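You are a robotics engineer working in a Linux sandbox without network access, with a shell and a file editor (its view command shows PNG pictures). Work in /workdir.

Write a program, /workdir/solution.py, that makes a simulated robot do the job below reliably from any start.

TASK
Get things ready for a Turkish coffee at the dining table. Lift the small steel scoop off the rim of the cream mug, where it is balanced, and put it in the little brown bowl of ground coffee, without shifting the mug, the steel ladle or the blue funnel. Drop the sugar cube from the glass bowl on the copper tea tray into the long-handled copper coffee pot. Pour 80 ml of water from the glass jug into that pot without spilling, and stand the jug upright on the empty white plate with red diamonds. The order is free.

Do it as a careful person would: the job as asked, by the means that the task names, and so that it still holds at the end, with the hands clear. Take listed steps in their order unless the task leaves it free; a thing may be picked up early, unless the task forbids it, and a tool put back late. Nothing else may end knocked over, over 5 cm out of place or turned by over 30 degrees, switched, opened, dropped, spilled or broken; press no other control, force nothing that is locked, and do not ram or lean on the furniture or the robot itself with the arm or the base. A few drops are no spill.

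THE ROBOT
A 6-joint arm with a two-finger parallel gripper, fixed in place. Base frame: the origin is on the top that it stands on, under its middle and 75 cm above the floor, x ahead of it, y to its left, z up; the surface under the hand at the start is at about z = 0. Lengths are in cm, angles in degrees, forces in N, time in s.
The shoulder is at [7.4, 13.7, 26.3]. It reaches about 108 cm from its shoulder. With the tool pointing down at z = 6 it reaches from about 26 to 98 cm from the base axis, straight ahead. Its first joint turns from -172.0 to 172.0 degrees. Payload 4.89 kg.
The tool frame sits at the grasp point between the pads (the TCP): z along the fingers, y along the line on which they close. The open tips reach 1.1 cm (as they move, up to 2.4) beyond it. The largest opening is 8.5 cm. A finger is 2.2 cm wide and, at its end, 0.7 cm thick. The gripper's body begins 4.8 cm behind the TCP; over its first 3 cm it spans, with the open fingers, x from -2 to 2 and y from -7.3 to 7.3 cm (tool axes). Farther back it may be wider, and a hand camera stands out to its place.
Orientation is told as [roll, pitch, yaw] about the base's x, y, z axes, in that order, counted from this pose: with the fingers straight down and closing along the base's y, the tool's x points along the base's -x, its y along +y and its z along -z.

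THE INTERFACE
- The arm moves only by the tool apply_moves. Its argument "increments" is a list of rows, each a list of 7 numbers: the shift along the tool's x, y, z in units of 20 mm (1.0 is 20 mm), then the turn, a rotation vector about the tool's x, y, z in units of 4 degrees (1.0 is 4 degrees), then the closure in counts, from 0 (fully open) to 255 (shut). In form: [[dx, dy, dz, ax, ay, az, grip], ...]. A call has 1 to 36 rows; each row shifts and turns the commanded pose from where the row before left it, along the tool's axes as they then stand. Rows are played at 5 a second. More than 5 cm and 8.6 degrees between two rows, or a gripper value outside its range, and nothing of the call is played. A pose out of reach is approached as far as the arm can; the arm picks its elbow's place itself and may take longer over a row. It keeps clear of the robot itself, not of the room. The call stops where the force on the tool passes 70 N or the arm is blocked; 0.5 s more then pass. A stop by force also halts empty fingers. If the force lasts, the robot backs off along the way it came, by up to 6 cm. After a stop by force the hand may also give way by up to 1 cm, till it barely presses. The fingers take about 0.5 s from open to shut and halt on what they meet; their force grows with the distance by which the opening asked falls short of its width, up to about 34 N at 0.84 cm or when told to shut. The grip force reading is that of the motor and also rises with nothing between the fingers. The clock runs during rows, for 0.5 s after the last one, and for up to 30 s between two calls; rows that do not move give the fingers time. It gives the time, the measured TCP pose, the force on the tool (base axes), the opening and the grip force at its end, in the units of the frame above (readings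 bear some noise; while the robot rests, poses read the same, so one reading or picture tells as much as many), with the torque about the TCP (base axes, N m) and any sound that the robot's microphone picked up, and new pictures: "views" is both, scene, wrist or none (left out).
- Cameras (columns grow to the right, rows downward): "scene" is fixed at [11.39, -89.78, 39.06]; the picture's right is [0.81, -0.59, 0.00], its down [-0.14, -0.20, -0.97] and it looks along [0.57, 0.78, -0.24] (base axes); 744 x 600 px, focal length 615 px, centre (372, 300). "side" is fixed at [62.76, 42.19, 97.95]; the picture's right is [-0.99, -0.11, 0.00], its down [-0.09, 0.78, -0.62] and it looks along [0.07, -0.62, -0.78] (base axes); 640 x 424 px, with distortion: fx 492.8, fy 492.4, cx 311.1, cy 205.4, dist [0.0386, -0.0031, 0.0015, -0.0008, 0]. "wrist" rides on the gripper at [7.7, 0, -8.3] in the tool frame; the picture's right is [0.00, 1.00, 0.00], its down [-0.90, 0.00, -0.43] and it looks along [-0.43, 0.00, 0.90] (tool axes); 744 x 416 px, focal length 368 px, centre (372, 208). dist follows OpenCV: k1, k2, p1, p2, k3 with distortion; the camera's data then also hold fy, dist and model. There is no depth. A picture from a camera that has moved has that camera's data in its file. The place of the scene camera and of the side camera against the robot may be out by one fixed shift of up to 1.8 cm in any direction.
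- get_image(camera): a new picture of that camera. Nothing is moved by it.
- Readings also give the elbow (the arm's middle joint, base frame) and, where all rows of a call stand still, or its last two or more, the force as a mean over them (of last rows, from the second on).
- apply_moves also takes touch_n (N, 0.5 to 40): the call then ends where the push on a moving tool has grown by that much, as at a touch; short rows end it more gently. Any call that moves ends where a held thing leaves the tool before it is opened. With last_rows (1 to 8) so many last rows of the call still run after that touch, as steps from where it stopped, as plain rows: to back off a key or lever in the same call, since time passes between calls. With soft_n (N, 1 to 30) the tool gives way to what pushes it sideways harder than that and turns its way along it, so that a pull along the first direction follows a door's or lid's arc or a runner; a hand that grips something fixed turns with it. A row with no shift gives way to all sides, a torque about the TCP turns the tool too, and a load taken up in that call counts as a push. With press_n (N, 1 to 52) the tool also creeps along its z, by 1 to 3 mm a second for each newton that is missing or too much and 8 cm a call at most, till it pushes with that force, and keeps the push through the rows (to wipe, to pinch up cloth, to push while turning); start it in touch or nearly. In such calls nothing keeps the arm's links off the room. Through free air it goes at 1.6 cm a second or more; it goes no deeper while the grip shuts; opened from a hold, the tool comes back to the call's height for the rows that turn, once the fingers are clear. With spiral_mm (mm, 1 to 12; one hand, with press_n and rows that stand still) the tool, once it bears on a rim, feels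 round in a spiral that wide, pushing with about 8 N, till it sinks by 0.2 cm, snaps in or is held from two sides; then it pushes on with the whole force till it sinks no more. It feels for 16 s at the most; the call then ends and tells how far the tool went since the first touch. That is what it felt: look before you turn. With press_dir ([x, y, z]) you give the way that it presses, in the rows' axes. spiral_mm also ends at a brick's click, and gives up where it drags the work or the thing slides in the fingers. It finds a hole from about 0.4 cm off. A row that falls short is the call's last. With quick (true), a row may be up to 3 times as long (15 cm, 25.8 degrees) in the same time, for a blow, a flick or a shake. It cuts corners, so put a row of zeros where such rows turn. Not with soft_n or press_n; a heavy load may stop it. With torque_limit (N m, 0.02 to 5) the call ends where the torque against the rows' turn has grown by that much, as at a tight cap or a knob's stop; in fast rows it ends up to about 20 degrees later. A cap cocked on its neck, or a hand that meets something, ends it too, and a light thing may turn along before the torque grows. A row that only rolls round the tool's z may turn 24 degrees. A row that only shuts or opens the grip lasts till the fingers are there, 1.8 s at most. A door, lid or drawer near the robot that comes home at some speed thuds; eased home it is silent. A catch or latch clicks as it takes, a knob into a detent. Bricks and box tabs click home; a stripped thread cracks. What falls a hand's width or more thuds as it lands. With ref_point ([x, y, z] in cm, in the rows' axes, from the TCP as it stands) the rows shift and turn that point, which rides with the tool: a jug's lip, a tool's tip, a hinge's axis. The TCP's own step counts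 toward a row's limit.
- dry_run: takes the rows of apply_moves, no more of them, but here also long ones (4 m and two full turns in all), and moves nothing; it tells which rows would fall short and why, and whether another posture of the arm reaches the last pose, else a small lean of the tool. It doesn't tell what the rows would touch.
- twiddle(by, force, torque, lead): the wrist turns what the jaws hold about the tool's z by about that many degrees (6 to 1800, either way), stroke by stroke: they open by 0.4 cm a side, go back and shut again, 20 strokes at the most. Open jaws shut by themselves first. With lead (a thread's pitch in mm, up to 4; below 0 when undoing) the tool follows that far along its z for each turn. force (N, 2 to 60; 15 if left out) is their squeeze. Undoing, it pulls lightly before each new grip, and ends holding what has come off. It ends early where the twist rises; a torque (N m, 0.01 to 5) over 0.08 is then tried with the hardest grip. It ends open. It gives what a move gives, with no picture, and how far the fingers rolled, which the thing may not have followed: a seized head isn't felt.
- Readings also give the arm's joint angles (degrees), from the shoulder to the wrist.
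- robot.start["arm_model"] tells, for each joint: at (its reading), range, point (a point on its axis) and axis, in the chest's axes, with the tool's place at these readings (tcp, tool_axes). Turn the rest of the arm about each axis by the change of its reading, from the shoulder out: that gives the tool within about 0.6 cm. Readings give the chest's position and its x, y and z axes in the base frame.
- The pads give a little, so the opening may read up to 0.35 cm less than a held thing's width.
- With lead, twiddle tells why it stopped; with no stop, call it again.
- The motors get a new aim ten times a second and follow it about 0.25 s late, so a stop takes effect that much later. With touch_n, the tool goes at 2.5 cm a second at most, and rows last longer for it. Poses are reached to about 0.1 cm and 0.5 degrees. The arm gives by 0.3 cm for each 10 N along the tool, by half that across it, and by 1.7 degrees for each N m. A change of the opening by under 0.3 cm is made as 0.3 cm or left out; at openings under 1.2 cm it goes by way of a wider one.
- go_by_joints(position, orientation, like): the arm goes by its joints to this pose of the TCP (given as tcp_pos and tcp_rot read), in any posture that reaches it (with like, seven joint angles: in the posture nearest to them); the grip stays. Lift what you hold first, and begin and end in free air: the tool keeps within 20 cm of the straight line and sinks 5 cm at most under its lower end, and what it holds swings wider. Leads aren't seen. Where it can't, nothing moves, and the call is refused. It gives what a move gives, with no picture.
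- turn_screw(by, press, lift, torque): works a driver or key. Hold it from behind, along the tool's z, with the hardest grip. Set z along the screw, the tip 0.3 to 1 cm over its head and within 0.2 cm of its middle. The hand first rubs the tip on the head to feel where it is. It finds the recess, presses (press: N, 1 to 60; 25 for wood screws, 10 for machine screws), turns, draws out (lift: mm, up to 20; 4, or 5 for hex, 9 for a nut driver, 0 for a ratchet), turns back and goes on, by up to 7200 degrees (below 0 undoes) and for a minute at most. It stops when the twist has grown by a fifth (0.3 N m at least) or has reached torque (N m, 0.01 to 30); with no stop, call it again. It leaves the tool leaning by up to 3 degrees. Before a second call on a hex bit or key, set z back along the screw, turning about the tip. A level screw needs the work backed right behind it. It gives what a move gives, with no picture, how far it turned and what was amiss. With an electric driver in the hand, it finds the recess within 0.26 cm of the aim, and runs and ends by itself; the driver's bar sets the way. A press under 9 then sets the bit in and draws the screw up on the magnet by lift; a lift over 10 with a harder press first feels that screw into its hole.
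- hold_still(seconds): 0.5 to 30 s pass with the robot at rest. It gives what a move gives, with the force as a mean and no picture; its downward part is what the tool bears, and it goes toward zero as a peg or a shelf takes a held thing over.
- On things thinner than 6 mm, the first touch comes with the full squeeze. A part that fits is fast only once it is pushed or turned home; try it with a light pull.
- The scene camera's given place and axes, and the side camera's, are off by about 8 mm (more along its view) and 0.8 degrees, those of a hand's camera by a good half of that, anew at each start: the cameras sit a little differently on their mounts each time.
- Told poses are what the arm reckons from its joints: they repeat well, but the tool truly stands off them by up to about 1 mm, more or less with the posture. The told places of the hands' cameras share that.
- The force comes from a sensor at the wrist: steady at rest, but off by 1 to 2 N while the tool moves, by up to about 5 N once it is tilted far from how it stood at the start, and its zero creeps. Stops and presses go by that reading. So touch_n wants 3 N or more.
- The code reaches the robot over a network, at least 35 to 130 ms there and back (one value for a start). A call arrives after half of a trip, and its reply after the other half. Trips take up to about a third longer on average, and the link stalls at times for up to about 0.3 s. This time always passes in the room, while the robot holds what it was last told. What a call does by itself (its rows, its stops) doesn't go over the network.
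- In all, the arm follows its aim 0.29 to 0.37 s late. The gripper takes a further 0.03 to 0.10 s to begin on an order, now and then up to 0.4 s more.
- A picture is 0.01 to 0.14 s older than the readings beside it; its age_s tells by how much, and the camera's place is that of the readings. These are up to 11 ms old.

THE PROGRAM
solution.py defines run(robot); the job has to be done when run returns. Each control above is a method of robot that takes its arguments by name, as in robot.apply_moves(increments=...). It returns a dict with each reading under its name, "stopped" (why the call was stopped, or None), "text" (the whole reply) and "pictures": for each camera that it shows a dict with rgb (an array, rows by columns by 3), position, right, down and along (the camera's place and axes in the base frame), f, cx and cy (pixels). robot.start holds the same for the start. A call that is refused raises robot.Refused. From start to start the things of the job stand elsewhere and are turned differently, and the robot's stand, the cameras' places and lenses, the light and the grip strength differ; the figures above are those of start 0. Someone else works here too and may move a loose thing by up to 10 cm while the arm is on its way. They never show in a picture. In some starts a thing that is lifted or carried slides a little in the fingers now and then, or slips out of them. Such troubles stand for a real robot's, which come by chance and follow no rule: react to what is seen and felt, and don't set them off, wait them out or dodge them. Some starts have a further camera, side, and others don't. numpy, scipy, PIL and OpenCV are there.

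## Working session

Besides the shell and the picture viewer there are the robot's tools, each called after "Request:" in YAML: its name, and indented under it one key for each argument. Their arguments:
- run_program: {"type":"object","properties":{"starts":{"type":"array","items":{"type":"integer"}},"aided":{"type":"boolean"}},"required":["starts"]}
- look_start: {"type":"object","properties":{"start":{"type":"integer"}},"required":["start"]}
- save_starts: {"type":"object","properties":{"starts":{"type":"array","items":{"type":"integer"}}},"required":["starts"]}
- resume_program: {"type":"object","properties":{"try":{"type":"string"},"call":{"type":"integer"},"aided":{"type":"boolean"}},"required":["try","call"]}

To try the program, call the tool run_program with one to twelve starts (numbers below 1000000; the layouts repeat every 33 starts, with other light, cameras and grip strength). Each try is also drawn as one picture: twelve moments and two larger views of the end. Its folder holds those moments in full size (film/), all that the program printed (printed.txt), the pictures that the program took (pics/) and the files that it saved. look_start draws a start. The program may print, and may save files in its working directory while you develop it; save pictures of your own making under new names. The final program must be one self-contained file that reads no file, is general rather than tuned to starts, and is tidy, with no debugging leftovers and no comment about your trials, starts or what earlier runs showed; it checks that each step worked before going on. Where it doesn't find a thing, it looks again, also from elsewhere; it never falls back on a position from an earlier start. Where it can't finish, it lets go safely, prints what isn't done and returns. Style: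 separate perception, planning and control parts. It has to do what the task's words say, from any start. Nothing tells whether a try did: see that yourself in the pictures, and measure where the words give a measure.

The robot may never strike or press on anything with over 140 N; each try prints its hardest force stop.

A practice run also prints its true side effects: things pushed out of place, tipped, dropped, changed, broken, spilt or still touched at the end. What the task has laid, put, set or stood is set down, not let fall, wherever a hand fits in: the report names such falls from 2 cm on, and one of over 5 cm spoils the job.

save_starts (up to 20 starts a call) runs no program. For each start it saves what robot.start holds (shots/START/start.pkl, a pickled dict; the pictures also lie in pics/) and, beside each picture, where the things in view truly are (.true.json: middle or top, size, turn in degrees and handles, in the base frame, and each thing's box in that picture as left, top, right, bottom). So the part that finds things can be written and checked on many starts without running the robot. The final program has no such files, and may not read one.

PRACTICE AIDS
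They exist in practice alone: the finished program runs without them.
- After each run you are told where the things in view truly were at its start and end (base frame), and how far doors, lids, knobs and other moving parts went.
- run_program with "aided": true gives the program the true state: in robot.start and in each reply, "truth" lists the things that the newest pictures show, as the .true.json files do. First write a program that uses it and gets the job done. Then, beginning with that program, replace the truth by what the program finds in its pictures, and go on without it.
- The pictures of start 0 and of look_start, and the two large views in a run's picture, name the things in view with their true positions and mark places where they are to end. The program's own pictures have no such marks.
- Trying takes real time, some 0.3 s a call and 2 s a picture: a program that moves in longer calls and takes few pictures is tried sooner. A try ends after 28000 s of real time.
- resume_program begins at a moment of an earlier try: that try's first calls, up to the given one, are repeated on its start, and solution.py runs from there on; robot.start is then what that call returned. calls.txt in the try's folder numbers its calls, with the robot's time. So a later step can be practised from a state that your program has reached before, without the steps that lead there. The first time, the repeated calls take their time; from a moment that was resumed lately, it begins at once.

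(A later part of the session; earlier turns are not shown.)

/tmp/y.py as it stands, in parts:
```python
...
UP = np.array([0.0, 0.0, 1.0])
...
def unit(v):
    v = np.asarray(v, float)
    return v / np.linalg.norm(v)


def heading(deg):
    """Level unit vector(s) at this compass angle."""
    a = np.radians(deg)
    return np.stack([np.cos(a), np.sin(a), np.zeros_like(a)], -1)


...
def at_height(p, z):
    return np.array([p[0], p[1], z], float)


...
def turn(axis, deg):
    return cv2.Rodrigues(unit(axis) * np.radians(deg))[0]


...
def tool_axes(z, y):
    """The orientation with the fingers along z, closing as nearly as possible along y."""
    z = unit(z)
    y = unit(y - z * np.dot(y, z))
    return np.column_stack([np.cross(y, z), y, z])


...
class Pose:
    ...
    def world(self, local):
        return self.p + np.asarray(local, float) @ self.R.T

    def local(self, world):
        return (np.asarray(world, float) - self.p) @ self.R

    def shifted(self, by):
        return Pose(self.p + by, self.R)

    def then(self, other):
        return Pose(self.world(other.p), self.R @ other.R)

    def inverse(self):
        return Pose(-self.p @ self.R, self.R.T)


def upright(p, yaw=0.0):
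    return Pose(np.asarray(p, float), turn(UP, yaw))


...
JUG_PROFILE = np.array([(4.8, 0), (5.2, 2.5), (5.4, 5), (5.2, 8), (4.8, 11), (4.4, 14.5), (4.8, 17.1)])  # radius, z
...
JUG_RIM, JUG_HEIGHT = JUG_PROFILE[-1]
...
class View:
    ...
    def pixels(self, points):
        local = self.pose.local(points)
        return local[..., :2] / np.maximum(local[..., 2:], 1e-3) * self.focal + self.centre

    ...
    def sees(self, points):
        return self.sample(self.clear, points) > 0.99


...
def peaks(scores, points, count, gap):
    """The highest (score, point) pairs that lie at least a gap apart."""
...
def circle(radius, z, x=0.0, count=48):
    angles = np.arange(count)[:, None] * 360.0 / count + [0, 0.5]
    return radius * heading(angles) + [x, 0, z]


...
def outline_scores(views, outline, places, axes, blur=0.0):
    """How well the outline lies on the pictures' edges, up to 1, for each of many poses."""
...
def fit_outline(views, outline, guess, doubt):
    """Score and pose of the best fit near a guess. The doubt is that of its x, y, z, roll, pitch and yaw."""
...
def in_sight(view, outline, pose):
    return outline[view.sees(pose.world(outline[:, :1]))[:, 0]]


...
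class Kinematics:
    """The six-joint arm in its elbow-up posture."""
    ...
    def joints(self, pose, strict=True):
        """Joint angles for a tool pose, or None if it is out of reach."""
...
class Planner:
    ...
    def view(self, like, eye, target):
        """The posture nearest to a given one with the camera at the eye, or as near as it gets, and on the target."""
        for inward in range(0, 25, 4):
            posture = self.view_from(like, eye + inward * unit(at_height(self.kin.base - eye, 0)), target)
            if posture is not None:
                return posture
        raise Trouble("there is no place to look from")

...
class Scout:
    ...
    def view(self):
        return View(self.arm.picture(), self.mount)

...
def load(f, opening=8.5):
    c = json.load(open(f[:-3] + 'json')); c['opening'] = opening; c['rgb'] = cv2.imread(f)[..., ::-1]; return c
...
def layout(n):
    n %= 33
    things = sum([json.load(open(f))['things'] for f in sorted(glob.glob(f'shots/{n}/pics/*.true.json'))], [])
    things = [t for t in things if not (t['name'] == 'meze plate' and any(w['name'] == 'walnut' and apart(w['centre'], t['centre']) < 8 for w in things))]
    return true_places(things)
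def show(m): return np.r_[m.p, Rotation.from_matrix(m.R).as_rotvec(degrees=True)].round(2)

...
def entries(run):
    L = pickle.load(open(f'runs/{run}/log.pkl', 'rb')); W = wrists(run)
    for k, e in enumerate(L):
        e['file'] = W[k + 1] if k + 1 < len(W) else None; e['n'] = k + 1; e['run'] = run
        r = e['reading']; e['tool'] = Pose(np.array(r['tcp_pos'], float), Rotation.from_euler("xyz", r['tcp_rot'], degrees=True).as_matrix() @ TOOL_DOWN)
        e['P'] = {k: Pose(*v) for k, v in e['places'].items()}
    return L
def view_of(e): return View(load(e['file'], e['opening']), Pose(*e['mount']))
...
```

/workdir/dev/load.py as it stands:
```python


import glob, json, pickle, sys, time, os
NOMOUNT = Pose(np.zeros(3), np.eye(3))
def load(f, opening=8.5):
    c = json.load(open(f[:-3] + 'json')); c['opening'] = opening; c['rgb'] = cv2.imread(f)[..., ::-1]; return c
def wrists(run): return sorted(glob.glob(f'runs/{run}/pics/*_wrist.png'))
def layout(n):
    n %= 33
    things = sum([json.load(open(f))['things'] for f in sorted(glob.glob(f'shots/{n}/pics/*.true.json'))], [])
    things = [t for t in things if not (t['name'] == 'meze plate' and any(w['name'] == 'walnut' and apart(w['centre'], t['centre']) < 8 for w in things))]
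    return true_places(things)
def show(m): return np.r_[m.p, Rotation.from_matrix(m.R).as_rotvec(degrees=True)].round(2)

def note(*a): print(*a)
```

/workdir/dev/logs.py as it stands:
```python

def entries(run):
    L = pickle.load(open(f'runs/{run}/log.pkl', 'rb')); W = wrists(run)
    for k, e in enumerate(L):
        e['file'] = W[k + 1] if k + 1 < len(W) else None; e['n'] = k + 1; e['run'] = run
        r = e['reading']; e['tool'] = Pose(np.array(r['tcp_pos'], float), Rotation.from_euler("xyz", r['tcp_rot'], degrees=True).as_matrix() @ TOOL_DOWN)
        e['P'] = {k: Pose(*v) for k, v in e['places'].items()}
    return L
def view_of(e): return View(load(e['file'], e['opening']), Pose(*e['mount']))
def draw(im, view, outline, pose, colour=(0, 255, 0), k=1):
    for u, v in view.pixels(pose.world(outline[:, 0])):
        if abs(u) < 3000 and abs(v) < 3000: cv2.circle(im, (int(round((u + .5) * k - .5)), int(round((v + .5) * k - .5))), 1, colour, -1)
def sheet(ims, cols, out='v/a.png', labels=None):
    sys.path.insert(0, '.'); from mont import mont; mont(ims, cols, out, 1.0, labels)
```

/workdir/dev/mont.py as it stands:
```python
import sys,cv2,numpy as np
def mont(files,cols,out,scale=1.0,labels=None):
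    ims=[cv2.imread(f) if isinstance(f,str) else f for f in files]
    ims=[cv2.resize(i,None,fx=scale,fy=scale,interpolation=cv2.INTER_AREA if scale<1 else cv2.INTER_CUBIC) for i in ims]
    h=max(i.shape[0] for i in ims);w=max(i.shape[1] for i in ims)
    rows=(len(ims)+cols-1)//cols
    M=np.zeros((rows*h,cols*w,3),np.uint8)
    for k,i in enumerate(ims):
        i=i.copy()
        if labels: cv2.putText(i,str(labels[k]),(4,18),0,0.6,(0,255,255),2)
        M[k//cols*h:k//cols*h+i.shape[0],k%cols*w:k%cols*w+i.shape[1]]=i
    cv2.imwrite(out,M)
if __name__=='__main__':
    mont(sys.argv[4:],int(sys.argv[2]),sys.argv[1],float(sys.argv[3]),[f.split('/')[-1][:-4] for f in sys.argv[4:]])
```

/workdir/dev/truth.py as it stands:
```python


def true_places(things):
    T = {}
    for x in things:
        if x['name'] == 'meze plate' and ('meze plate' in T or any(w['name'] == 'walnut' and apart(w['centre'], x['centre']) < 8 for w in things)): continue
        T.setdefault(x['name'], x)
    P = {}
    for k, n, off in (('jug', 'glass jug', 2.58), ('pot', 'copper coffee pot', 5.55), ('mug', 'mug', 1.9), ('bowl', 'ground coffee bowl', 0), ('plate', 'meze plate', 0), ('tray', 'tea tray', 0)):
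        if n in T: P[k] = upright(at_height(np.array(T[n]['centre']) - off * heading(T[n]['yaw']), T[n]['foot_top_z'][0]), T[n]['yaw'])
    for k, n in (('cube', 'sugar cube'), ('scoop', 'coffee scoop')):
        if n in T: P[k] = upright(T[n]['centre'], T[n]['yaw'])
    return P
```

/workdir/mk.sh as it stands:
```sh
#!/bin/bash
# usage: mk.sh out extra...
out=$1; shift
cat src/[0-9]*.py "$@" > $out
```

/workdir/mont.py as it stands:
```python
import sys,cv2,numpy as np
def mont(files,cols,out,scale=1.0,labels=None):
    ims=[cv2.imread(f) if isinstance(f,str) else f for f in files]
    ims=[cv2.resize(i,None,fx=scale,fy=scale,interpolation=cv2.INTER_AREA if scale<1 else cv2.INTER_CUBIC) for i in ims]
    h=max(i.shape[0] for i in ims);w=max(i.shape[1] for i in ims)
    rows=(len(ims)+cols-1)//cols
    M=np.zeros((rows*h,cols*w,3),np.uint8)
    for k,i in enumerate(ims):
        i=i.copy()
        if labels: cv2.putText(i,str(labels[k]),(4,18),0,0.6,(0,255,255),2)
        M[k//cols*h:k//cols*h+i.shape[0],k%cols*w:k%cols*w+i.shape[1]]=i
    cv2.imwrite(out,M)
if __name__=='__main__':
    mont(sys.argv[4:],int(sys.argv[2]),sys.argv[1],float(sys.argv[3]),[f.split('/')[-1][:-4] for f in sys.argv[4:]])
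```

```bash
cd /workdir; for s in 2 3 4 13 16 27 29; do echo == $s; grep -A1 -E "pic .*(put_scoop|drop_cube/hover) [01]\.[0-9]+" runs/017_start$s/notes.txt | grep -v "^--" | paste - - | sed -E 's/_?[a-z_]*module_as_main//; s/_run_code//' | cut -c1-150; done; python3 - <<'E'
import glob,sys
sys.path.insert(0,'.')
from mont import mont
w=sorted(glob.glob('runs/017_start16/pics/*_wrist.png'))
mont([w[i] for i in (48,49,54,56,57,58)],3,'v/a.png',0.7,(48,49,54,56,57,58))
E
```

```text
== 2
251 pic 33 //drop_cube/hover 1.6	251    true in tool [-0.   -0.03  2.68] tilt 0 F [0.4, 0.5, 0.5]
300 pic 39 //put_scoop 1.04	300    true in tool [4.38 0.12 1.6 ] tilt 9 F [0.5, 0.4, -0.8]
304 pic 40 //put_scoop 1.04	304    true in tool [4.46 0.14 1.63] tilt 11 F [1.4, 1.9, -1.0]
306 pic 41 //put_scoop 1.04	306    true in tool [4.41 0.16 1.69] tilt 11 F [1.5, 1.8, -0.7]
== 3
235 pic 33 //drop_cube/hover 1.59	235    true in tool [-0.31  0.03  2.53] tilt 1 F [0.1, -0.1, 0.1]
282 pic 39 //put_scoop 1.05	282    true in tool [4.32 0.16 1.67] tilt 9 F [0.6, -0.1, -1.0]
287 pic 40 //put_scoop 1.05	287    true in tool [4.29 0.14 1.7 ] tilt 11 F [0.5, 0.6, 0.3]
288 pic 41 //put_scoop 1.05	288    true in tool [4.31 0.17 1.68] tilt 11 F [0.6, 0.3, -0.1]
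== 4
246 pic 33 //drop_cube/hover 1.58	246    true in tool [-0.2   0.12  2.37] tilt 0 F [-0.8, 0.1, 0.9]
296 pic 39 //put_scoop 1.04	296    true in tool [4.81 0.19 1.26] tilt 9 F [0.2, -0.7, -0.9]
300 pic 40 //put_scoop 1.04	300    true in tool [4.74 0.15 1.2 ] tilt 11 F [1.2, -2.6, -1.1]
302 pic 41 //put_scoop 1.04	302    true in tool [4.79 0.16 1.23] tilt 11 F [1.0, -2.8, -1.2]
== 13
803 pic 124 //drop_cube/hover 1.6	803    true in tool [-0.01 -0.06  2.47] tilt 1 F [0.3, -0.3, 0.2]
855 pic 130 //put_scoop 1.05	855    true in tool [4.5  0.13 1.18] tilt 9 F [0.2, 1.4, -0.4]
859 pic 131 //put_scoop 1.05	859    true in tool [4.5  0.08 1.27] tilt 11 F [1.2, -0.1, 0.4]
861 pic 132 //put_scoop 1.01	861    true in tool [ 4.53 -0.01  1.19] tilt 15 F [1.2, -0.1, 0.3]
== 16
399 pic 49 //drop_cube/hover 1.6	399    true in tool [ 0.28 -0.08  2.34] tilt 0 F [0.2, -0.8, 0.4]
445 pic 55 //put_scoop 1.02	445    true in tool [4.59 0.01 1.27] tilt 9 F [0.3, 0.4, -2.1]
449 pic 56 //put_scoop 1.02	449    true in tool [4.59 0.02 1.31] tilt 11 F [-0.4, 1.0, -0.8]
450 pic 57 //put_scoop 1.02	450    true in tool [4.57 0.08 1.31] tilt 11 F [-0.1, 0.4, 0.5]
== 27
507 pic 69 //drop_cube/hover 1.61	507    true in tool [0.27 0.06 2.32] tilt 1 F [0.5, -0.2, -0.7]
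546 pic 75 //put_scoop 0.99	546    true in tool [4.8  0.05 1.45] tilt 10 F [0.5, -0.1, -1.3]
550 pic 76 //put_scoop 0.99	550    true in tool [4.8  0.02 1.48] tilt 11 F [2.1, 0.2, -1.1]
552 pic 77 //put_scoop 0.99	552    true in tool [4.77 0.04 1.48] tilt 11 F [2.2, 0.8, -1.3]
== 29
426 pic 66 //drop_cube/hover 1.6	426    true in tool [0.04 0.01 2.42] tilt 0 F [0.7, -0.7, -0.1]
```

View /workdir/v/a.png

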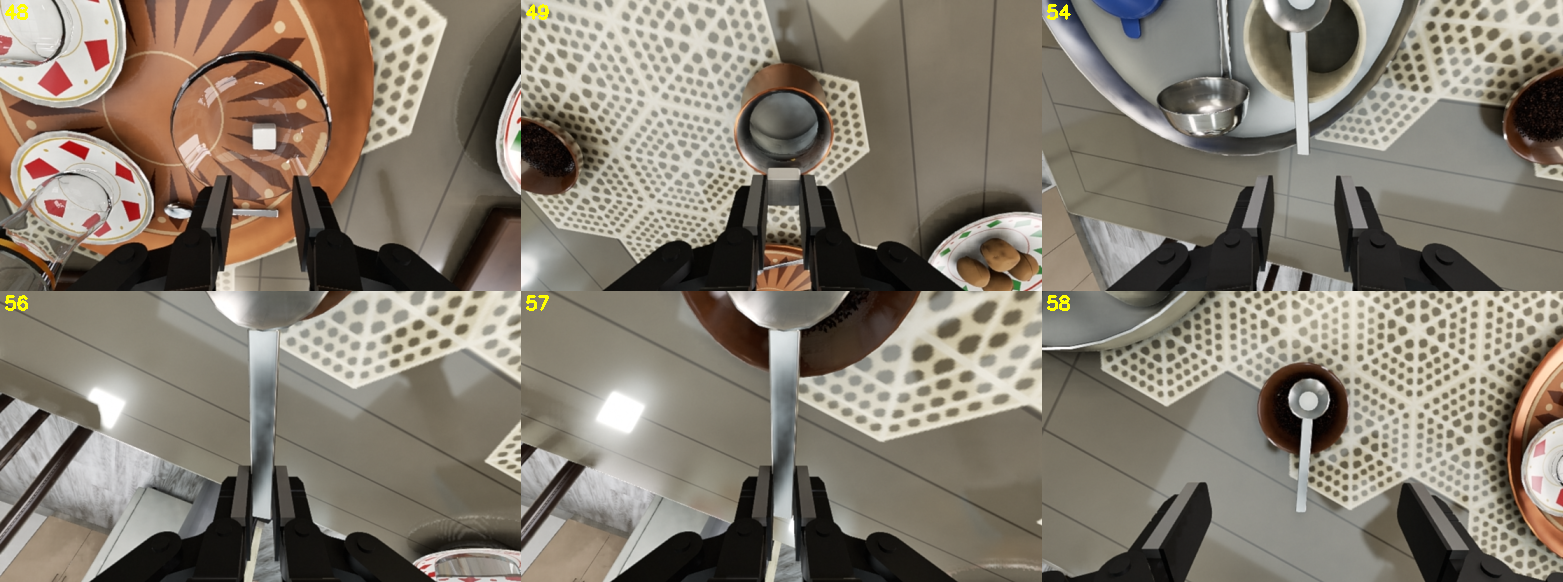

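```bash
cd /workdir; cat > /tmp/x4.py <<'E'
import copy
JUG_PINCH = np.array([4.35, 0, 12.8])
def bare(view):
    v = copy.copy(view); v.clear = np.ones_like(view.clear); return v
def slid(slide, lean):
    R = turn([0, 1, 0], -lean)
    return Pose(JUG_PINCH - R @ JUG_PINCH - slide * UP, R)
D=[]
for run,ns in (('017_start4',range(20,26)),('017_start2',range(20,26)),('017_start3',range(20,26)),('017_start27',(20,21,22,33,44)),('017_start16',(20,21,22,23,24,25,26,32,39,41)),('017_start13',(86,87,89,90,102,109,116))):
    L=entries(run)
    for n in ns:
        e=L[n-1]; pinch=Pose(e['hold'][1],e['hold'][2]); t=[x for x in e['truth'] if x['name']=='glass jug'][0]
        D.append((run[9:],n,bare(view_of(e)),e['tool'].then(pinch.inverse()),e['tool'].local(t['centre'])[2]-4.3,t['tilt']))
for radii,z,blur in (((4.85,4.62),17.1,0),((4.85,4.62),17.1,1.5),((4.95,4.7),17.0,1.0),((5.0,4.75),17.1,1.0),((4.9,4.66),17.2,1.0)):
    O=np.vstack([circle(r,z,count=200) for r in radii]); out=[]
    for s,n,v,jug,true,tilt in D:
        opts=[(sl,lean) for sl in np.arange(-1,4.5,0.05) for lean in (1.3*sl, 8.0)]
        C=[jug.then(slid(*o)) for o in opts]
        sc=outline_scores([v],O,np.array([c.p for c in C]),np.array([c.R for c in C]),blur); k=sc.argmax()
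        second=sc[np.abs(np.array(opts)[:,0]-opts[k][0])>0.6].max()
        out.append((s,n,opts[k][0],opts[k][1],sc[k],second,true,tilt))
    A=np.array([o[2:] for o in out]); ok=A[:,5]<5
    print(radii,z,blur,'err',(A[ok,0]-A[ok,4]).mean().round(2),(A[ok,0]-A[ok,4]).std().round(2),'score',A[:,2].mean().round(3),A[:,2].min().round(3),'margin',(A[:,2]/A[:,3]).min().round(2),'false lean',(A[ok,1]==8).sum(), A[~ok].round(2).tolist())
    print('   ',' '.join(f'{o[0]}:{o[2]-o[6]:.2f}' for o in out))
E
./mk.sh /tmp/y.py dev/truth.py dev/load.py dev/logs.py /tmp/x4.py && python3 /tmp/y.py
```

```text
(4.85, 4.62) 17.1 0 err 0.96 1.11 score 0.098 0.065 margin 1.02 false lean 0 [[1.55, 2.02, 0.14, 0.09, 2.31, 9.0], [2.95, 8.0, 0.16, 0.14, 3.13, 9.0]]
    4:2.45 4:2.28 4:2.46 4:2.28 4:1.86 4:2.24 2:0.14 2:-0.11 2:1.96 2:-0.33 2:-0.28 2:-0.27 3:0.14 3:2.14 3:2.12 3:-0.04 3:-0.18 3:0.08 27:0.02 27:2.16 27:-0.27 27:2.36 27:-0.26 16:0.14 16:0.01 16:0.11 16:-0.26 16:-0.76 16:-0.18 16:0.79 16:2.08 16:-0.06 16:2.34 13:2.25 13:0.38 13:0.31 13:0.30 13:0.39 13:2.27 13:2.33
(4.85, 4.62) 17.1 1.5 err 0.98 1.13 score 0.086 0.06 margin 1.0 false lean 0 [[1.55, 2.02, 0.11, 0.09, 2.31, 9.0], [3.4, 4.42, 0.16, 0.1, 3.13, 9.0]]
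    4:2.45 4:2.28 4:2.46 4:2.33 4:2.26 4:2.24 2:0.14 2:-0.16 2:1.96 2:-0.33 2:-0.38 2:-0.57 3:0.14 3:2.09 3:-0.08 3:-0.09 3:0.17 3:0.08 27:0.02 27:2.16 27:-0.27 27:2.41 27:0.04 16:0.09 16:0.01 16:0.01 16:-0.21 16:-0.76 16:0.27 16:0.79 16:2.13 16:2.44 16:2.39 13:2.25 13:0.33 13:0.31 13:0.30 13:0.34 13:2.27 13:2.33
(4.95, 4.7) 17.0 1.0 err 0.43 1.06 score 0.093 0.061 margin 1.0 false lean 0 [[1.25, 1.63, 0.1, 0.1, 2.31, 9.0], [3.35, 4.36, 0.19, 0.12, 3.13, 9.0]]
    4:2.25 4:0.03 4:0.06 4:0.03 4:2.06 4:1.99 2:-0.01 2:-0.31 2:-0.39 2:-0.53 2:-0.53 2:-0.77 3:-0.06 3:-0.26 3:-0.28 3:-0.24 3:-0.48 3:-0.17 27:-0.18 27:-0.19 27:-0.17 27:-0.04 27:-0.16 16:-0.06 16:-0.39 16:-0.24 16:-0.41 16:-1.06 16:0.22 16:0.24 16:1.88 16:2.29 16:2.19 13:2.40 13:0.13 13:0.16 13:0.10 13:2.44 13:2.07 13:2.08
(5.0, 4.75) 17.1 1.0 err 0.49 1.04 score 0.092 0.056 margin 1.01 false lean 0 [[1.25, 1.63, 0.09, 0.08, 2.31, 9.0], [3.5, 4.55, 0.2, 0.13, 3.13, 9.0]]
    4:2.25 4:0.08 4:0.11 4:0.08 4:2.11 4:2.04 2:-0.01 2:-0.26 2:-0.34 2:-0.48 2:-0.48 2:-0.72 3:-0.01 3:-0.21 3:-0.23 3:-0.19 3:-0.43 3:-0.17 27:-0.13 27:-0.19 27:-0.17 27:0.01 27:-0.11 16:-0.26 16:2.21 16:-0.24 16:-0.41 16:-1.06 16:0.37 16:0.29 16:1.88 16:2.29 16:2.39 13:2.40 13:0.18 13:0.51 13:0.50 13:0.24 13:2.07 13:2.13
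(4.9, 4.66) 17.2 1.0 err 1.22 1.12 score 0.088 0.056 margin 1.02 false lean 0 [[1.55, 2.02, 0.1, 0.09, 2.31, 9.0], [3.5, 4.55, 0.19, 0.1, 3.13, 9.0]]
    4:2.45 4:2.33 4:2.41 4:2.38 4:2.36 4:2.29 2:0.19 2:1.99 2:2.01 2:1.47 2:-0.28 2:-0.47 3:0.19 3:2.19 3:2.17 3:0.26 3:-0.13 3:0.13 27:-0.23 27:2.21 27:2.23 27:2.41 27:-0.21 16:-0.06 16:-0.09 16:0.01 16:-0.16 16:-0.76 16:0.37 16:0.69 16:2.18 16:2.54 16:2.44 13:2.25 13:0.43 13:0.36 13:0.35 13:0.39 13:2.32 13:2.33
```

```bash
cd /workdir; python3 - <<'E'
s=open('/tmp/x4.py').read()
s=s[:s.index('for radii,z,blur')]+'''
def scores(v,O,C,blur):
    P=np.array([c.p for c in C]); R=np.array([c.R for c in C])
    seen=v.sees(np.einsum("mij,nj->mni",R,O[:,0])+P[:,None]).sum(1)
    return outline_scores([v],O,P,R,blur)*np.maximum(seen,0.6*len(O))/seen
for radii,z,blur,offs in (((4.85,4.62),17.1,0,[(0,0)]),((4.95,4.7),17.0,0,[(0,0)]),((4.85,4.62),17.1,0,[(0.2,0.15)]),((4.85,4.62),17.3,0,[(0.2,0.15)]),((4.85,4.62),17.3,0,[(0.3,0.05),(0.2,0.15),(0.1,0.25)]),((4.85,4.62),17.3,0,[(0.2,0.15),(0.1,0.05),(0,-0.05)])):
    O=np.vstack([circle(r,z,count=200) for r in radii]); out=[]; t0=time.time()
    for s,n,v,jug,true,tilt in D:
        opts=[(sl,lean,*o) for sl in np.arange(-1,4.5,0.05) for lean in (1.3*sl, 8.0) for o in offs]
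        C=[jug.then(slid(*o[:2])).shifted(jug.R@[*o[2:],0]) for o in opts]
        sc=scores(v,O,C,blur); k=sc.argmax()
        second=sc[np.abs(np.array(opts)[:,0]-opts[k][0])>0.6].max()
        out.append((s,n,opts[k][0],opts[k][1],sc[k],second,true,tilt))
    A=np.array([o[2:] for o in out]); ok=A[:,5]<5
    print(radii,z,blur,offs,'err',(A[ok,0]-A[ok,4]).mean().round(2),(A[ok,0]-A[ok,4]).std().round(2),'score',A[:,2].mean().round(3),A[:,2].min().round(3),'margin',(A[:,2]/A[:,3]).min().round(2),'false lean',(A[ok,1]==8).sum(), A[~ok].round(2).tolist(),round((time.time()-t0)/len(D),2))
    print('   ',' '.join(f'{o[0]}:{o[2]-o[6]:.2f}' for o in out))
'''
open('/tmp/x4.py','w').write(s)
E
./mk.sh /tmp/y.py dev/truth.py dev/load.py dev/logs.py /tmp/x4.py && python3 /tmp/y.py
```

```text
(4.85, 4.62) 17.1 0 [(0, 0)] err 0.06 0.58 score nan nan margin nan false lean 0 [[1.55, 2.02, 0.24, 0.11, 2.31, 9.0], [2.95, 8.0, 0.16, 0.14, 3.13, 9.0]] 0.05
    4:-1.05 4:0.23 4:-1.04 4:0.23 4:0.11 4:0.14 2:0.14 2:-0.11 2:-0.19 2:-0.33 2:-0.28 2:-0.62 3:0.14 3:-0.11 3:-0.03 3:-0.04 3:-0.18 3:0.08 27:0.02 27:-0.34 27:-0.27 27:0.11 27:-0.26 16:0.14 16:0.01 16:0.11 16:-0.26 16:-0.76 16:-0.18 16:-0.11 16:0.03 16:-0.06 16:0.04 13:0.30 13:0.38 13:0.31 13:0.30 13:0.34 13:2.27 13:1.98
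(4.95, 4.7) 17.0 0 [(0, 0)] err -0.11 0.36 score 0.256 0.143 margin 1.01 false lean 0 [[1.25, 1.63, 0.21, 0.11, 2.31, 9.0], [3.35, 4.36, 0.19, 0.13, 3.13, 9.0]] 0.06
    4:0.05 4:0.03 4:0.06 4:0.03 4:-0.04 4:-0.01 2:-0.01 2:-0.31 2:-0.39 2:-0.53 2:-0.53 2:-0.77 3:-0.06 3:-0.26 3:-0.28 3:-0.24 3:-0.33 3:-0.17 27:-0.18 27:-0.19 27:-0.17 27:-0.04 27:-0.16 16:-0.06 16:-0.39 16:-0.39 16:-0.46 16:-1.06 16:0.22 16:-0.16 16:-0.12 16:-0.01 16:-0.16 13:0.10 13:0.18 13:0.16 13:0.10 13:0.19 13:1.67 13:-0.27
(4.85, 4.62) 17.1 0 [(0.2, 0.15)] err -0.18 0.21 score 0.28 0.172 margin 1.24 false lean 0 [[0.9, 1.17, 0.17, 0.1, 2.31, 9.0], [3.35, 4.36, 0.2, 0.15, 3.13, 9.0]] 0.07
    4:0.05 4:-0.02 4:0.06 4:0.03 4:-0.04 4:-0.01 2:-0.01 2:-0.36 2:-0.39 2:-0.58 2:-0.63 2:-0.82 3:-0.11 3:-0.31 3:-0.33 3:-0.39 3:-0.18 3:-0.32 27:-0.23 27:-0.34 27:-0.27 27:-0.14 27:-0.21 16:-0.11 16:-0.19 16:-0.44 16:-0.36 16:-1.41 16:0.22 16:-0.21 16:-0.12 16:-0.01 16:-0.16 13:0.10 13:0.08 13:0.06 13:-0.00 13:0.09 13:-0.08 13:-0.07
(4.85, 4.62) 17.3 0 [(0.2, 0.15)] err -0.2 0.43 score nan nan margin nan false lean 0 [[1.1, 1.43, 0.17, 0.12, 2.31, 9.0], [3.55, 4.62, 0.21, 0.14, 3.13, 9.0]] 0.07
    4:-1.05 4:-1.02 4:-1.04 4:-1.02 4:-1.04 4:-1.01 2:0.14 2:-0.16 2:-0.24 2:-0.38 2:-0.43 2:-0.67 3:0.09 3:-0.11 3:-0.08 3:-0.09 3:0.02 3:-0.42 27:0.02 27:-0.09 27:-0.02 27:0.06 27:-0.01 16:-0.21 16:-0.19 16:-0.29 16:-0.46 16:-1.21 16:0.42 16:-0.01 16:0.03 16:0.14 16:0.04 13:0.30 13:0.53 13:0.26 13:0.20 13:0.39 13:0.12 13:0.13
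(4.85, 4.62) 17.3 0 [(0.3, 0.05), (0.2, 0.15), (0.1, 0.25)] err -0.14 0.43 score nan nan margin nan false lean 0 [[1.35, 8.0, 0.22, 0.12, 2.31, 9.0], [3.55, 4.62, 0.21, 0.15, 3.13, 9.0]] 0.21
    4:-1.05 4:-1.02 4:-1.04 4:-1.02 4:-1.04 4:-1.01 2:0.09 2:-0.16 2:-0.24 2:-0.38 2:-0.33 2:-0.57 3:0.09 3:-0.06 3:-0.08 3:-0.09 3:0.07 3:-0.02 27:0.02 27:-0.09 27:-0.02 27:0.06 27:-0.01 16:0.14 16:0.11 16:0.11 16:-0.06 16:-0.96 16:0.42 16:0.04 16:0.13 16:0.14 16:0.04 13:0.35 13:0.28 13:0.26 13:0.30 13:0.44 13:0.22 13:0.18
(4.85, 4.62) 17.3 0 [(0.2, 0.15), (0.1, 0.05), (0, -0.05)] err -0.14 0.44 score nan nan margin nan false lean 0 [[1.85, 2.41, 0.23, 0.19, 2.31, 9.0], [3.55, 4.62, 0.21, 0.14, 3.13, 9.0]] 0.21
    4:-1.05 4:-1.02 4:-1.04 4:-1.02 4:-1.04 4:-1.01 2:0.14 2:-0.01 2:-0.09 2:-0.38 2:-0.43 2:-0.67 3:0.09 3:-0.11 3:-0.08 3:-0.09 3:0.02 3:0.13 27:0.02 27:-0.09 27:-0.02 27:0.06 27:-0.01 16:-0.21 16:0.36 16:0.11 16:-0.01 16:-0.46 16:0.42 16:-0.01 16:0.03 16:0.14 16:0.04 13:0.30 13:0.53 13:0.26 13:0.20 13:0.39 13:0.12 13:0.13/tmp/y.py:1433: RuntimeWarning: invalid value encountered in divide
  return outline_scores([v],O,P,R,blur)*np.maximum(seen,0.6*len(O))/seen
```

```bash
cd /workdir; python3 - <<'E'
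s=open('/tmp/x4.py').read()
s=s[:s.index('def scores(v,O')].replace("e['tool'].local(t['centre'])[2]-4.3,t['tilt']","e['tool'],t,e['hold'][3]")+'''
RIM=np.vstack([circle(r, JUG_HEIGHT, count=160) for r in (4.87, 4.63)])
BODY=np.vstack([circle(r, z, count=160) for r, z in JUG_PROFILE[:4]])
def in_hand(view, jug):
    pads = upright(JUG_PINCH)
    guesses = [jug.then(slid(slide, np.interp(slide, [0, 1.2, 2.5], [0, 1.5, 8]))) for slide in np.arange(-0.7, 4.5, 0.05)]
    scores = np.array([outline_scores([view], in_sight(view, RIM, g), g.p[None], g.R[None], 0)[0] for g in guesses])
    fits = []
    for _, k in peaks(scores[None], np.arange(len(guesses))[None, :, None], 3, 12):
        guess = guesses[k[0]]
        hull = BODY[cv2.convexHull(view.pixels(guess.world(BODY[:, 0])).astype(np.float32), returnPoints=False).ravel()]
        outline = np.vstack([in_sight(view, RIM, guess), hull[hull[:, 0, 2] < 6]])
        fits.append(fit_outline([view], outline - JUG_PINCH, guess.then(pads), [0.15, 0.15, 0.2, 1.2, 2.0, 0]))
    score, found = max(fits, key=lambda f: f[0])
    return [round(f[0],2) for f in fits], found.then(pads.inverse())
for s,n,v,jug,tool,t,h in D:
    t0=time.time(); sc,f=in_hand(v,jug); pads=upright(JUG_PINCH)
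    d=pads.inverse().then(jug.inverse()).then(f).then(pads); cc=2.58*heading(h)+8.5*UP
    print(s,n,sc,show(d)[:5],'err',(tool.local(f.world(cc))-tool.local(t['centre'])).round(2),'true z',(tool.local(t['centre'])[2]-4.3).round(2),t['tilt'],round(time.time()-t0,1))
'''
open('/tmp/x4.py','w').write(s)
E
./mk.sh /tmp/y.py dev/truth.py dev/load.py dev/logs.py /tmp/x4.py && python3 /tmp/y.py
```

```text
4 20 [0.4, 0.22, 0.22] [ 0.03  0.1  -0.14 -0.64  1.15] err [0.07 0.05 0.  ] true z 0.05 0 1.9
4 21 [0.38, 0.26, 0.37] [ 0.07  0.15  0.05 -0.76  0.56] err [ 0.22  0.11 -0.11] true z 0.02 1 1.3
4 22 [0.39, 0.31, 0.27] [ 0.1   0.12 -0.05 -0.68  0.58] err [ 0.2   0.21 -0.05] true z 0.04 1 1.0
4 23 [0.39, 0.25, 0.23] [ 0.09  0.12  0.01 -0.71  0.58] err [ 0.21  0.21 -0.08] true z 0.02 1 1.4
4 24 [0.33, 0.26, 0.25] [ 0.11 -0.04 -0.06 -0.77 -0.14] err [-0.03  0.11  0.  ] true z 0.04 1 0.8
4 25 [0.38, 0.24, 0.3] [-0.4  -0.05 -0.07 -2.48  4.16] err [-0.11 -0.77 -0.13] true z 0.01 0 0.9
2 20 [0.51, 0.27, 0.25] [ 0.09  0.13  0.34 -0.88  1.04] err [ 0.21  0.   -0.24] true z -0.24 1 1.4
2 21 [0.42, 0.27, 0.42] [-0.05 -0.08 -0.26  0.3   0.11] err [ 0.15 -0.1  -0.05] true z 0.26 0 1.0
2 22 [0.43, 0.28, 0.42] [ 0.01 -0.02 -0.46  0.63  0.01] err [ 0.1  -0.06 -0.11] true z 0.54 1 1.6
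2 23 [0.44, 0.44, 0.45] [ 0.05 -0.02 -0.91  1.42 -0.85] err [ 0.1  -0.11 -0.08] true z 1.03 2 1.2
2 24 [0.48, 0.48, 0.25] [ 0.05 -0.04 -0.91  1.11 -0.42] err [ 0.1  -0.02 -0.16] true z 1.08 1 1.6
2 25 [0.47, 0.39, 0.41] [ 0.11  0.02 -1.3   2.38 -1.7 ] err [ 0.11  0.06 -0.16] true z 1.57 3 1.2
3 20 [0.4, 0.39, 0.18] [-0.1   0.04  0.21 -1.77  2.83] err [-0.02 -0.35 -0.26] true z -0.09 1 1.8
3 21 [0.42, 0.19, 0.4] [ 0.13 -0.02  0.32 -0.51  1.28] err [ 0.02  0.12 -0.28] true z -0.14 1 1.5
3 22 [0.42, 0.41, 0.18] [ 0.07 -0.08  0.16 -0.16  0.98] err [-0.02  0.01 -0.13] true z -0.12 1 1.2
3 23 [0.39, 0.39, 0.41] [ 0.17  0.02 -0.18 -0.7   0.96] err [ 0.04  0.07 -0.38] true z 0.49 0 1.5
3 24 [0.31, 0.3, 0.33] [ 0.33 -0.01 -0.83  0.21 -0.26] err [ 0.02  0.24 -0.24] true z 1.03 1 1.4
3 25 [0.31, 0.34, 0.34] [ 0.16 -0.11 -1.07  0.34  0.18] err [-0.06  0.04 -0.07] true z 1.07 1 1.5
27 20 [0.41, 0.4, 0.38] [ 0.17  0.05  0.38 -0.7   0.96] err [ 0.22  0.2  -0.27] true z -0.17 1 1.4
27 21 [0.39, 0.38, 0.27] [-0.18 -0.17  0.07 -1.12  3.04] err [-0.12 -0.34 -0.08] true z -0.16 1 1.1
27 22 [0.4, 0.41, 0.22] [-0.19 -0.21  0.27 -2.49  4.  ] err [-0.23 -0.43 -0.23] true z -0.23 1 0.8
27 33 [0.4, 0.37, 0.39] [ 0.08 -0.29  0.33 -3.15  0.9 ] err [-0.41  0.17 -0.29] true z -0.26 1 0.9
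27 44 [0.4, 0.41, 0.39] [ 0.14 -0.03  0.2  -0.33  0.49] err [ 0.13  0.15 -0.12] true z -0.14 1 1.3
16 20 [0.52, 0.3, 0.55] [ 0.24  0.18  0.26 -0.66  0.85] err [ 0.23  0.18 -0.38] true z 0.01 1 1.3
16 21 [0.46, 0.44, 0.44] [ 0.2   0.06 -0.74  1.07 -0.39] err [0.14 0.1  0.11] true z 0.64 1 1.2
16 22 [0.45, 0.44, 0.25] [ 0.22  0.07 -0.72  1.08 -0.4 ] err [0.17 0.1  0.09] true z 0.64 1 1.8
16 23 [0.47, 0.46, 0.2] [ 0.22  0.12 -0.94  2.24 -0.71] err [0.16 0.16 0.1 ] true z 0.91 2 1.8
16 24 [0.46, 0.43, 0.41] [ 0.09 -0.02 -1.54  1.45 -6.05] err [-0.26 -0.21 -0.48] true z 2.31 9 1.5
16 25 [0.38, 0.35, 0.31] [ 0.39  0.31 -2.82 -2.59 -7.78] err [ 0.04 -0.13 -0.1 ] true z 3.13 9 2.8
16 26 [0.39, 0.28, 0.41] [ 0.14  0.36 -2.31  0.26 -0.44] err [ 0.09 -0.05 -0.12] true z 2.41 0 2.4
16 32 [0.51, 0.29, 0.29] [ 0.23  0.07  0.97 -0.79  1.74] err [ 0.24  0.21 -0.36] true z -0.78 1 1.2
16 39 [0.47, 0.29, 0.29] [ 0.23  0.28  0.74 -1.04  1.6 ] err [ 0.22  0.18 -0.47] true z -0.44 1 1.1
16 41 [0.42, 0.44, 0.3] [ 0.12  0.26  0.7  -2.73  3.01] err [-0.22 -0.1  -0.97] true z -0.04 2 1.2
13 86 [0.4, 0.23, 0.27] [0.19 0.16 0.37 0.09 1.16] err [ 0.13  0.23 -0.04] true z -0.45 1 1.1
13 87 [0.38, 0.38, 0.27] [ 0.26  0.05 -0.3  -0.46  0.49] err [ 0.02  0.14 -0.02] true z 0.27 1 1.7
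13 89 [0.38, 0.37, 0.38] [ 0.3   0.13 -0.46 -0.34  0.29] err [ 0.1   0.17 -0.13] true z 0.54 1 1.3
13 90 [0.33, 0.34, 0.36] [ 0.36  0.29 -0.64 -0.34  0.15] err [ 0.21  0.24 -0.4 ] true z 1.0 0 1.2
13 102 [0.33, 0.32, 0.3] [ 0.21  0.11 -0.01 -0.49  0.64] err [0.16 0.21 0.04] true z -0.09 1 1.3
13 109 [0.23, 0.32, 0.2] [ 0.13  0.02  0.76 -0.63  2.33] err [ 0.18  0.03 -0.14] true z -0.77 2 1.0
13 116 [0.25, 0.33, 0.23] [ 0.19  0.08  0.77 -0.33  1.83] err [ 0.21  0.22 -0.17] true z -0.73 2 1.1
```

```bash
cd /workdir; cat > /tmp/x4.py <<'E'
R=[]
for s in range(33):
    T=layout(s); R.append((s,)+tuple(round(np.hypot(*T[k].p[:2])) if k in T else 0 for k in ('plate','jug','pot','mug','bowl')))
print(sorted(R,key=lambda r:-r[1])[:6]); print(sorted(R,key=lambda r:-r[2])[:6]); print(sorted(R,key=lambda r:r[1])[:4])
start=pickle.load(open('shots/29/start.pkl','rb')); kin=Kinematics(start); T=layout(29); print(T['plate'].p)
for pitch in (0,8,12,14,16,20):
    pinch = Pose(np.array([4.35, 0, 12.8]), turn([0, 1, 0], -1) @ turn([1, 0, 0], pitch) @ tool_axes(-UP, np.array([1, 0, 0.0])))
    out=[]
    for up in (0,4,7,9):
        d=unit(at_height(T['plate'].p-kin.base,0))
        best=max((k for k in np.arange(-8,8,0.25) for yaw in range(0,360,10) if kin.joints(upright(T['plate'].p+k*d+(1+up)*UP,yaw).then(pinch)) is not None),default=None)
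        out.append(best)
    print(pitch,out)
E
./mk.sh /tmp/y.py dev/truth.py dev/load.py dev/logs.py /tmp/x4.py && python3 /tmp/y.py
```

```text
[(29, 103, 66, 44, 37, 46), (27, 98, 81, 36, 39, 58), (23, 91, 67, 36, 43, 68), (9, 65, 72, 88, 104, 87), (5, 59, 84, 88, 103, 82), (14, 59, 81, 88, 101, 77)]
[(17, 51, 90, 88, 104, 81), (7, 41, 86, 88, 104, 65), (5, 59, 84, 88, 103, 82), (11, 45, 84, 88, 103, 83), (13, 35, 84, 88, 104, 84), (25, 58, 83, 88, 104, 78)]
[(13, 35, 84, 88, 104, 84), (16, 36, 73, 88, 103, 81), (2, 39, 81, 88, 104, 87), (19, 39, 78, 88, 104, 80)]
[102.3  13.5   0. ]
0 [np.float64(-2.0), np.float64(-2.75), np.float64(-3.5), np.float64(-4.0)]
8 [np.float64(-0.75), np.float64(-1.25), np.float64(-2.0), np.float64(-2.25)]
12 [np.float64(0.5), np.float64(0.0), np.float64(-0.5), np.float64(-1.0)]
14 [np.float64(1.25), np.float64(0.75), np.float64(0.25), np.float64(-0.25)]
16 [np.float64(1.75), np.float64(1.25), np.float64(0.75), np.float64(0.5)]
20 [np.float64(3.25), np.float64(2.75), np.float64(2.25), np.float64(2.0)]
```

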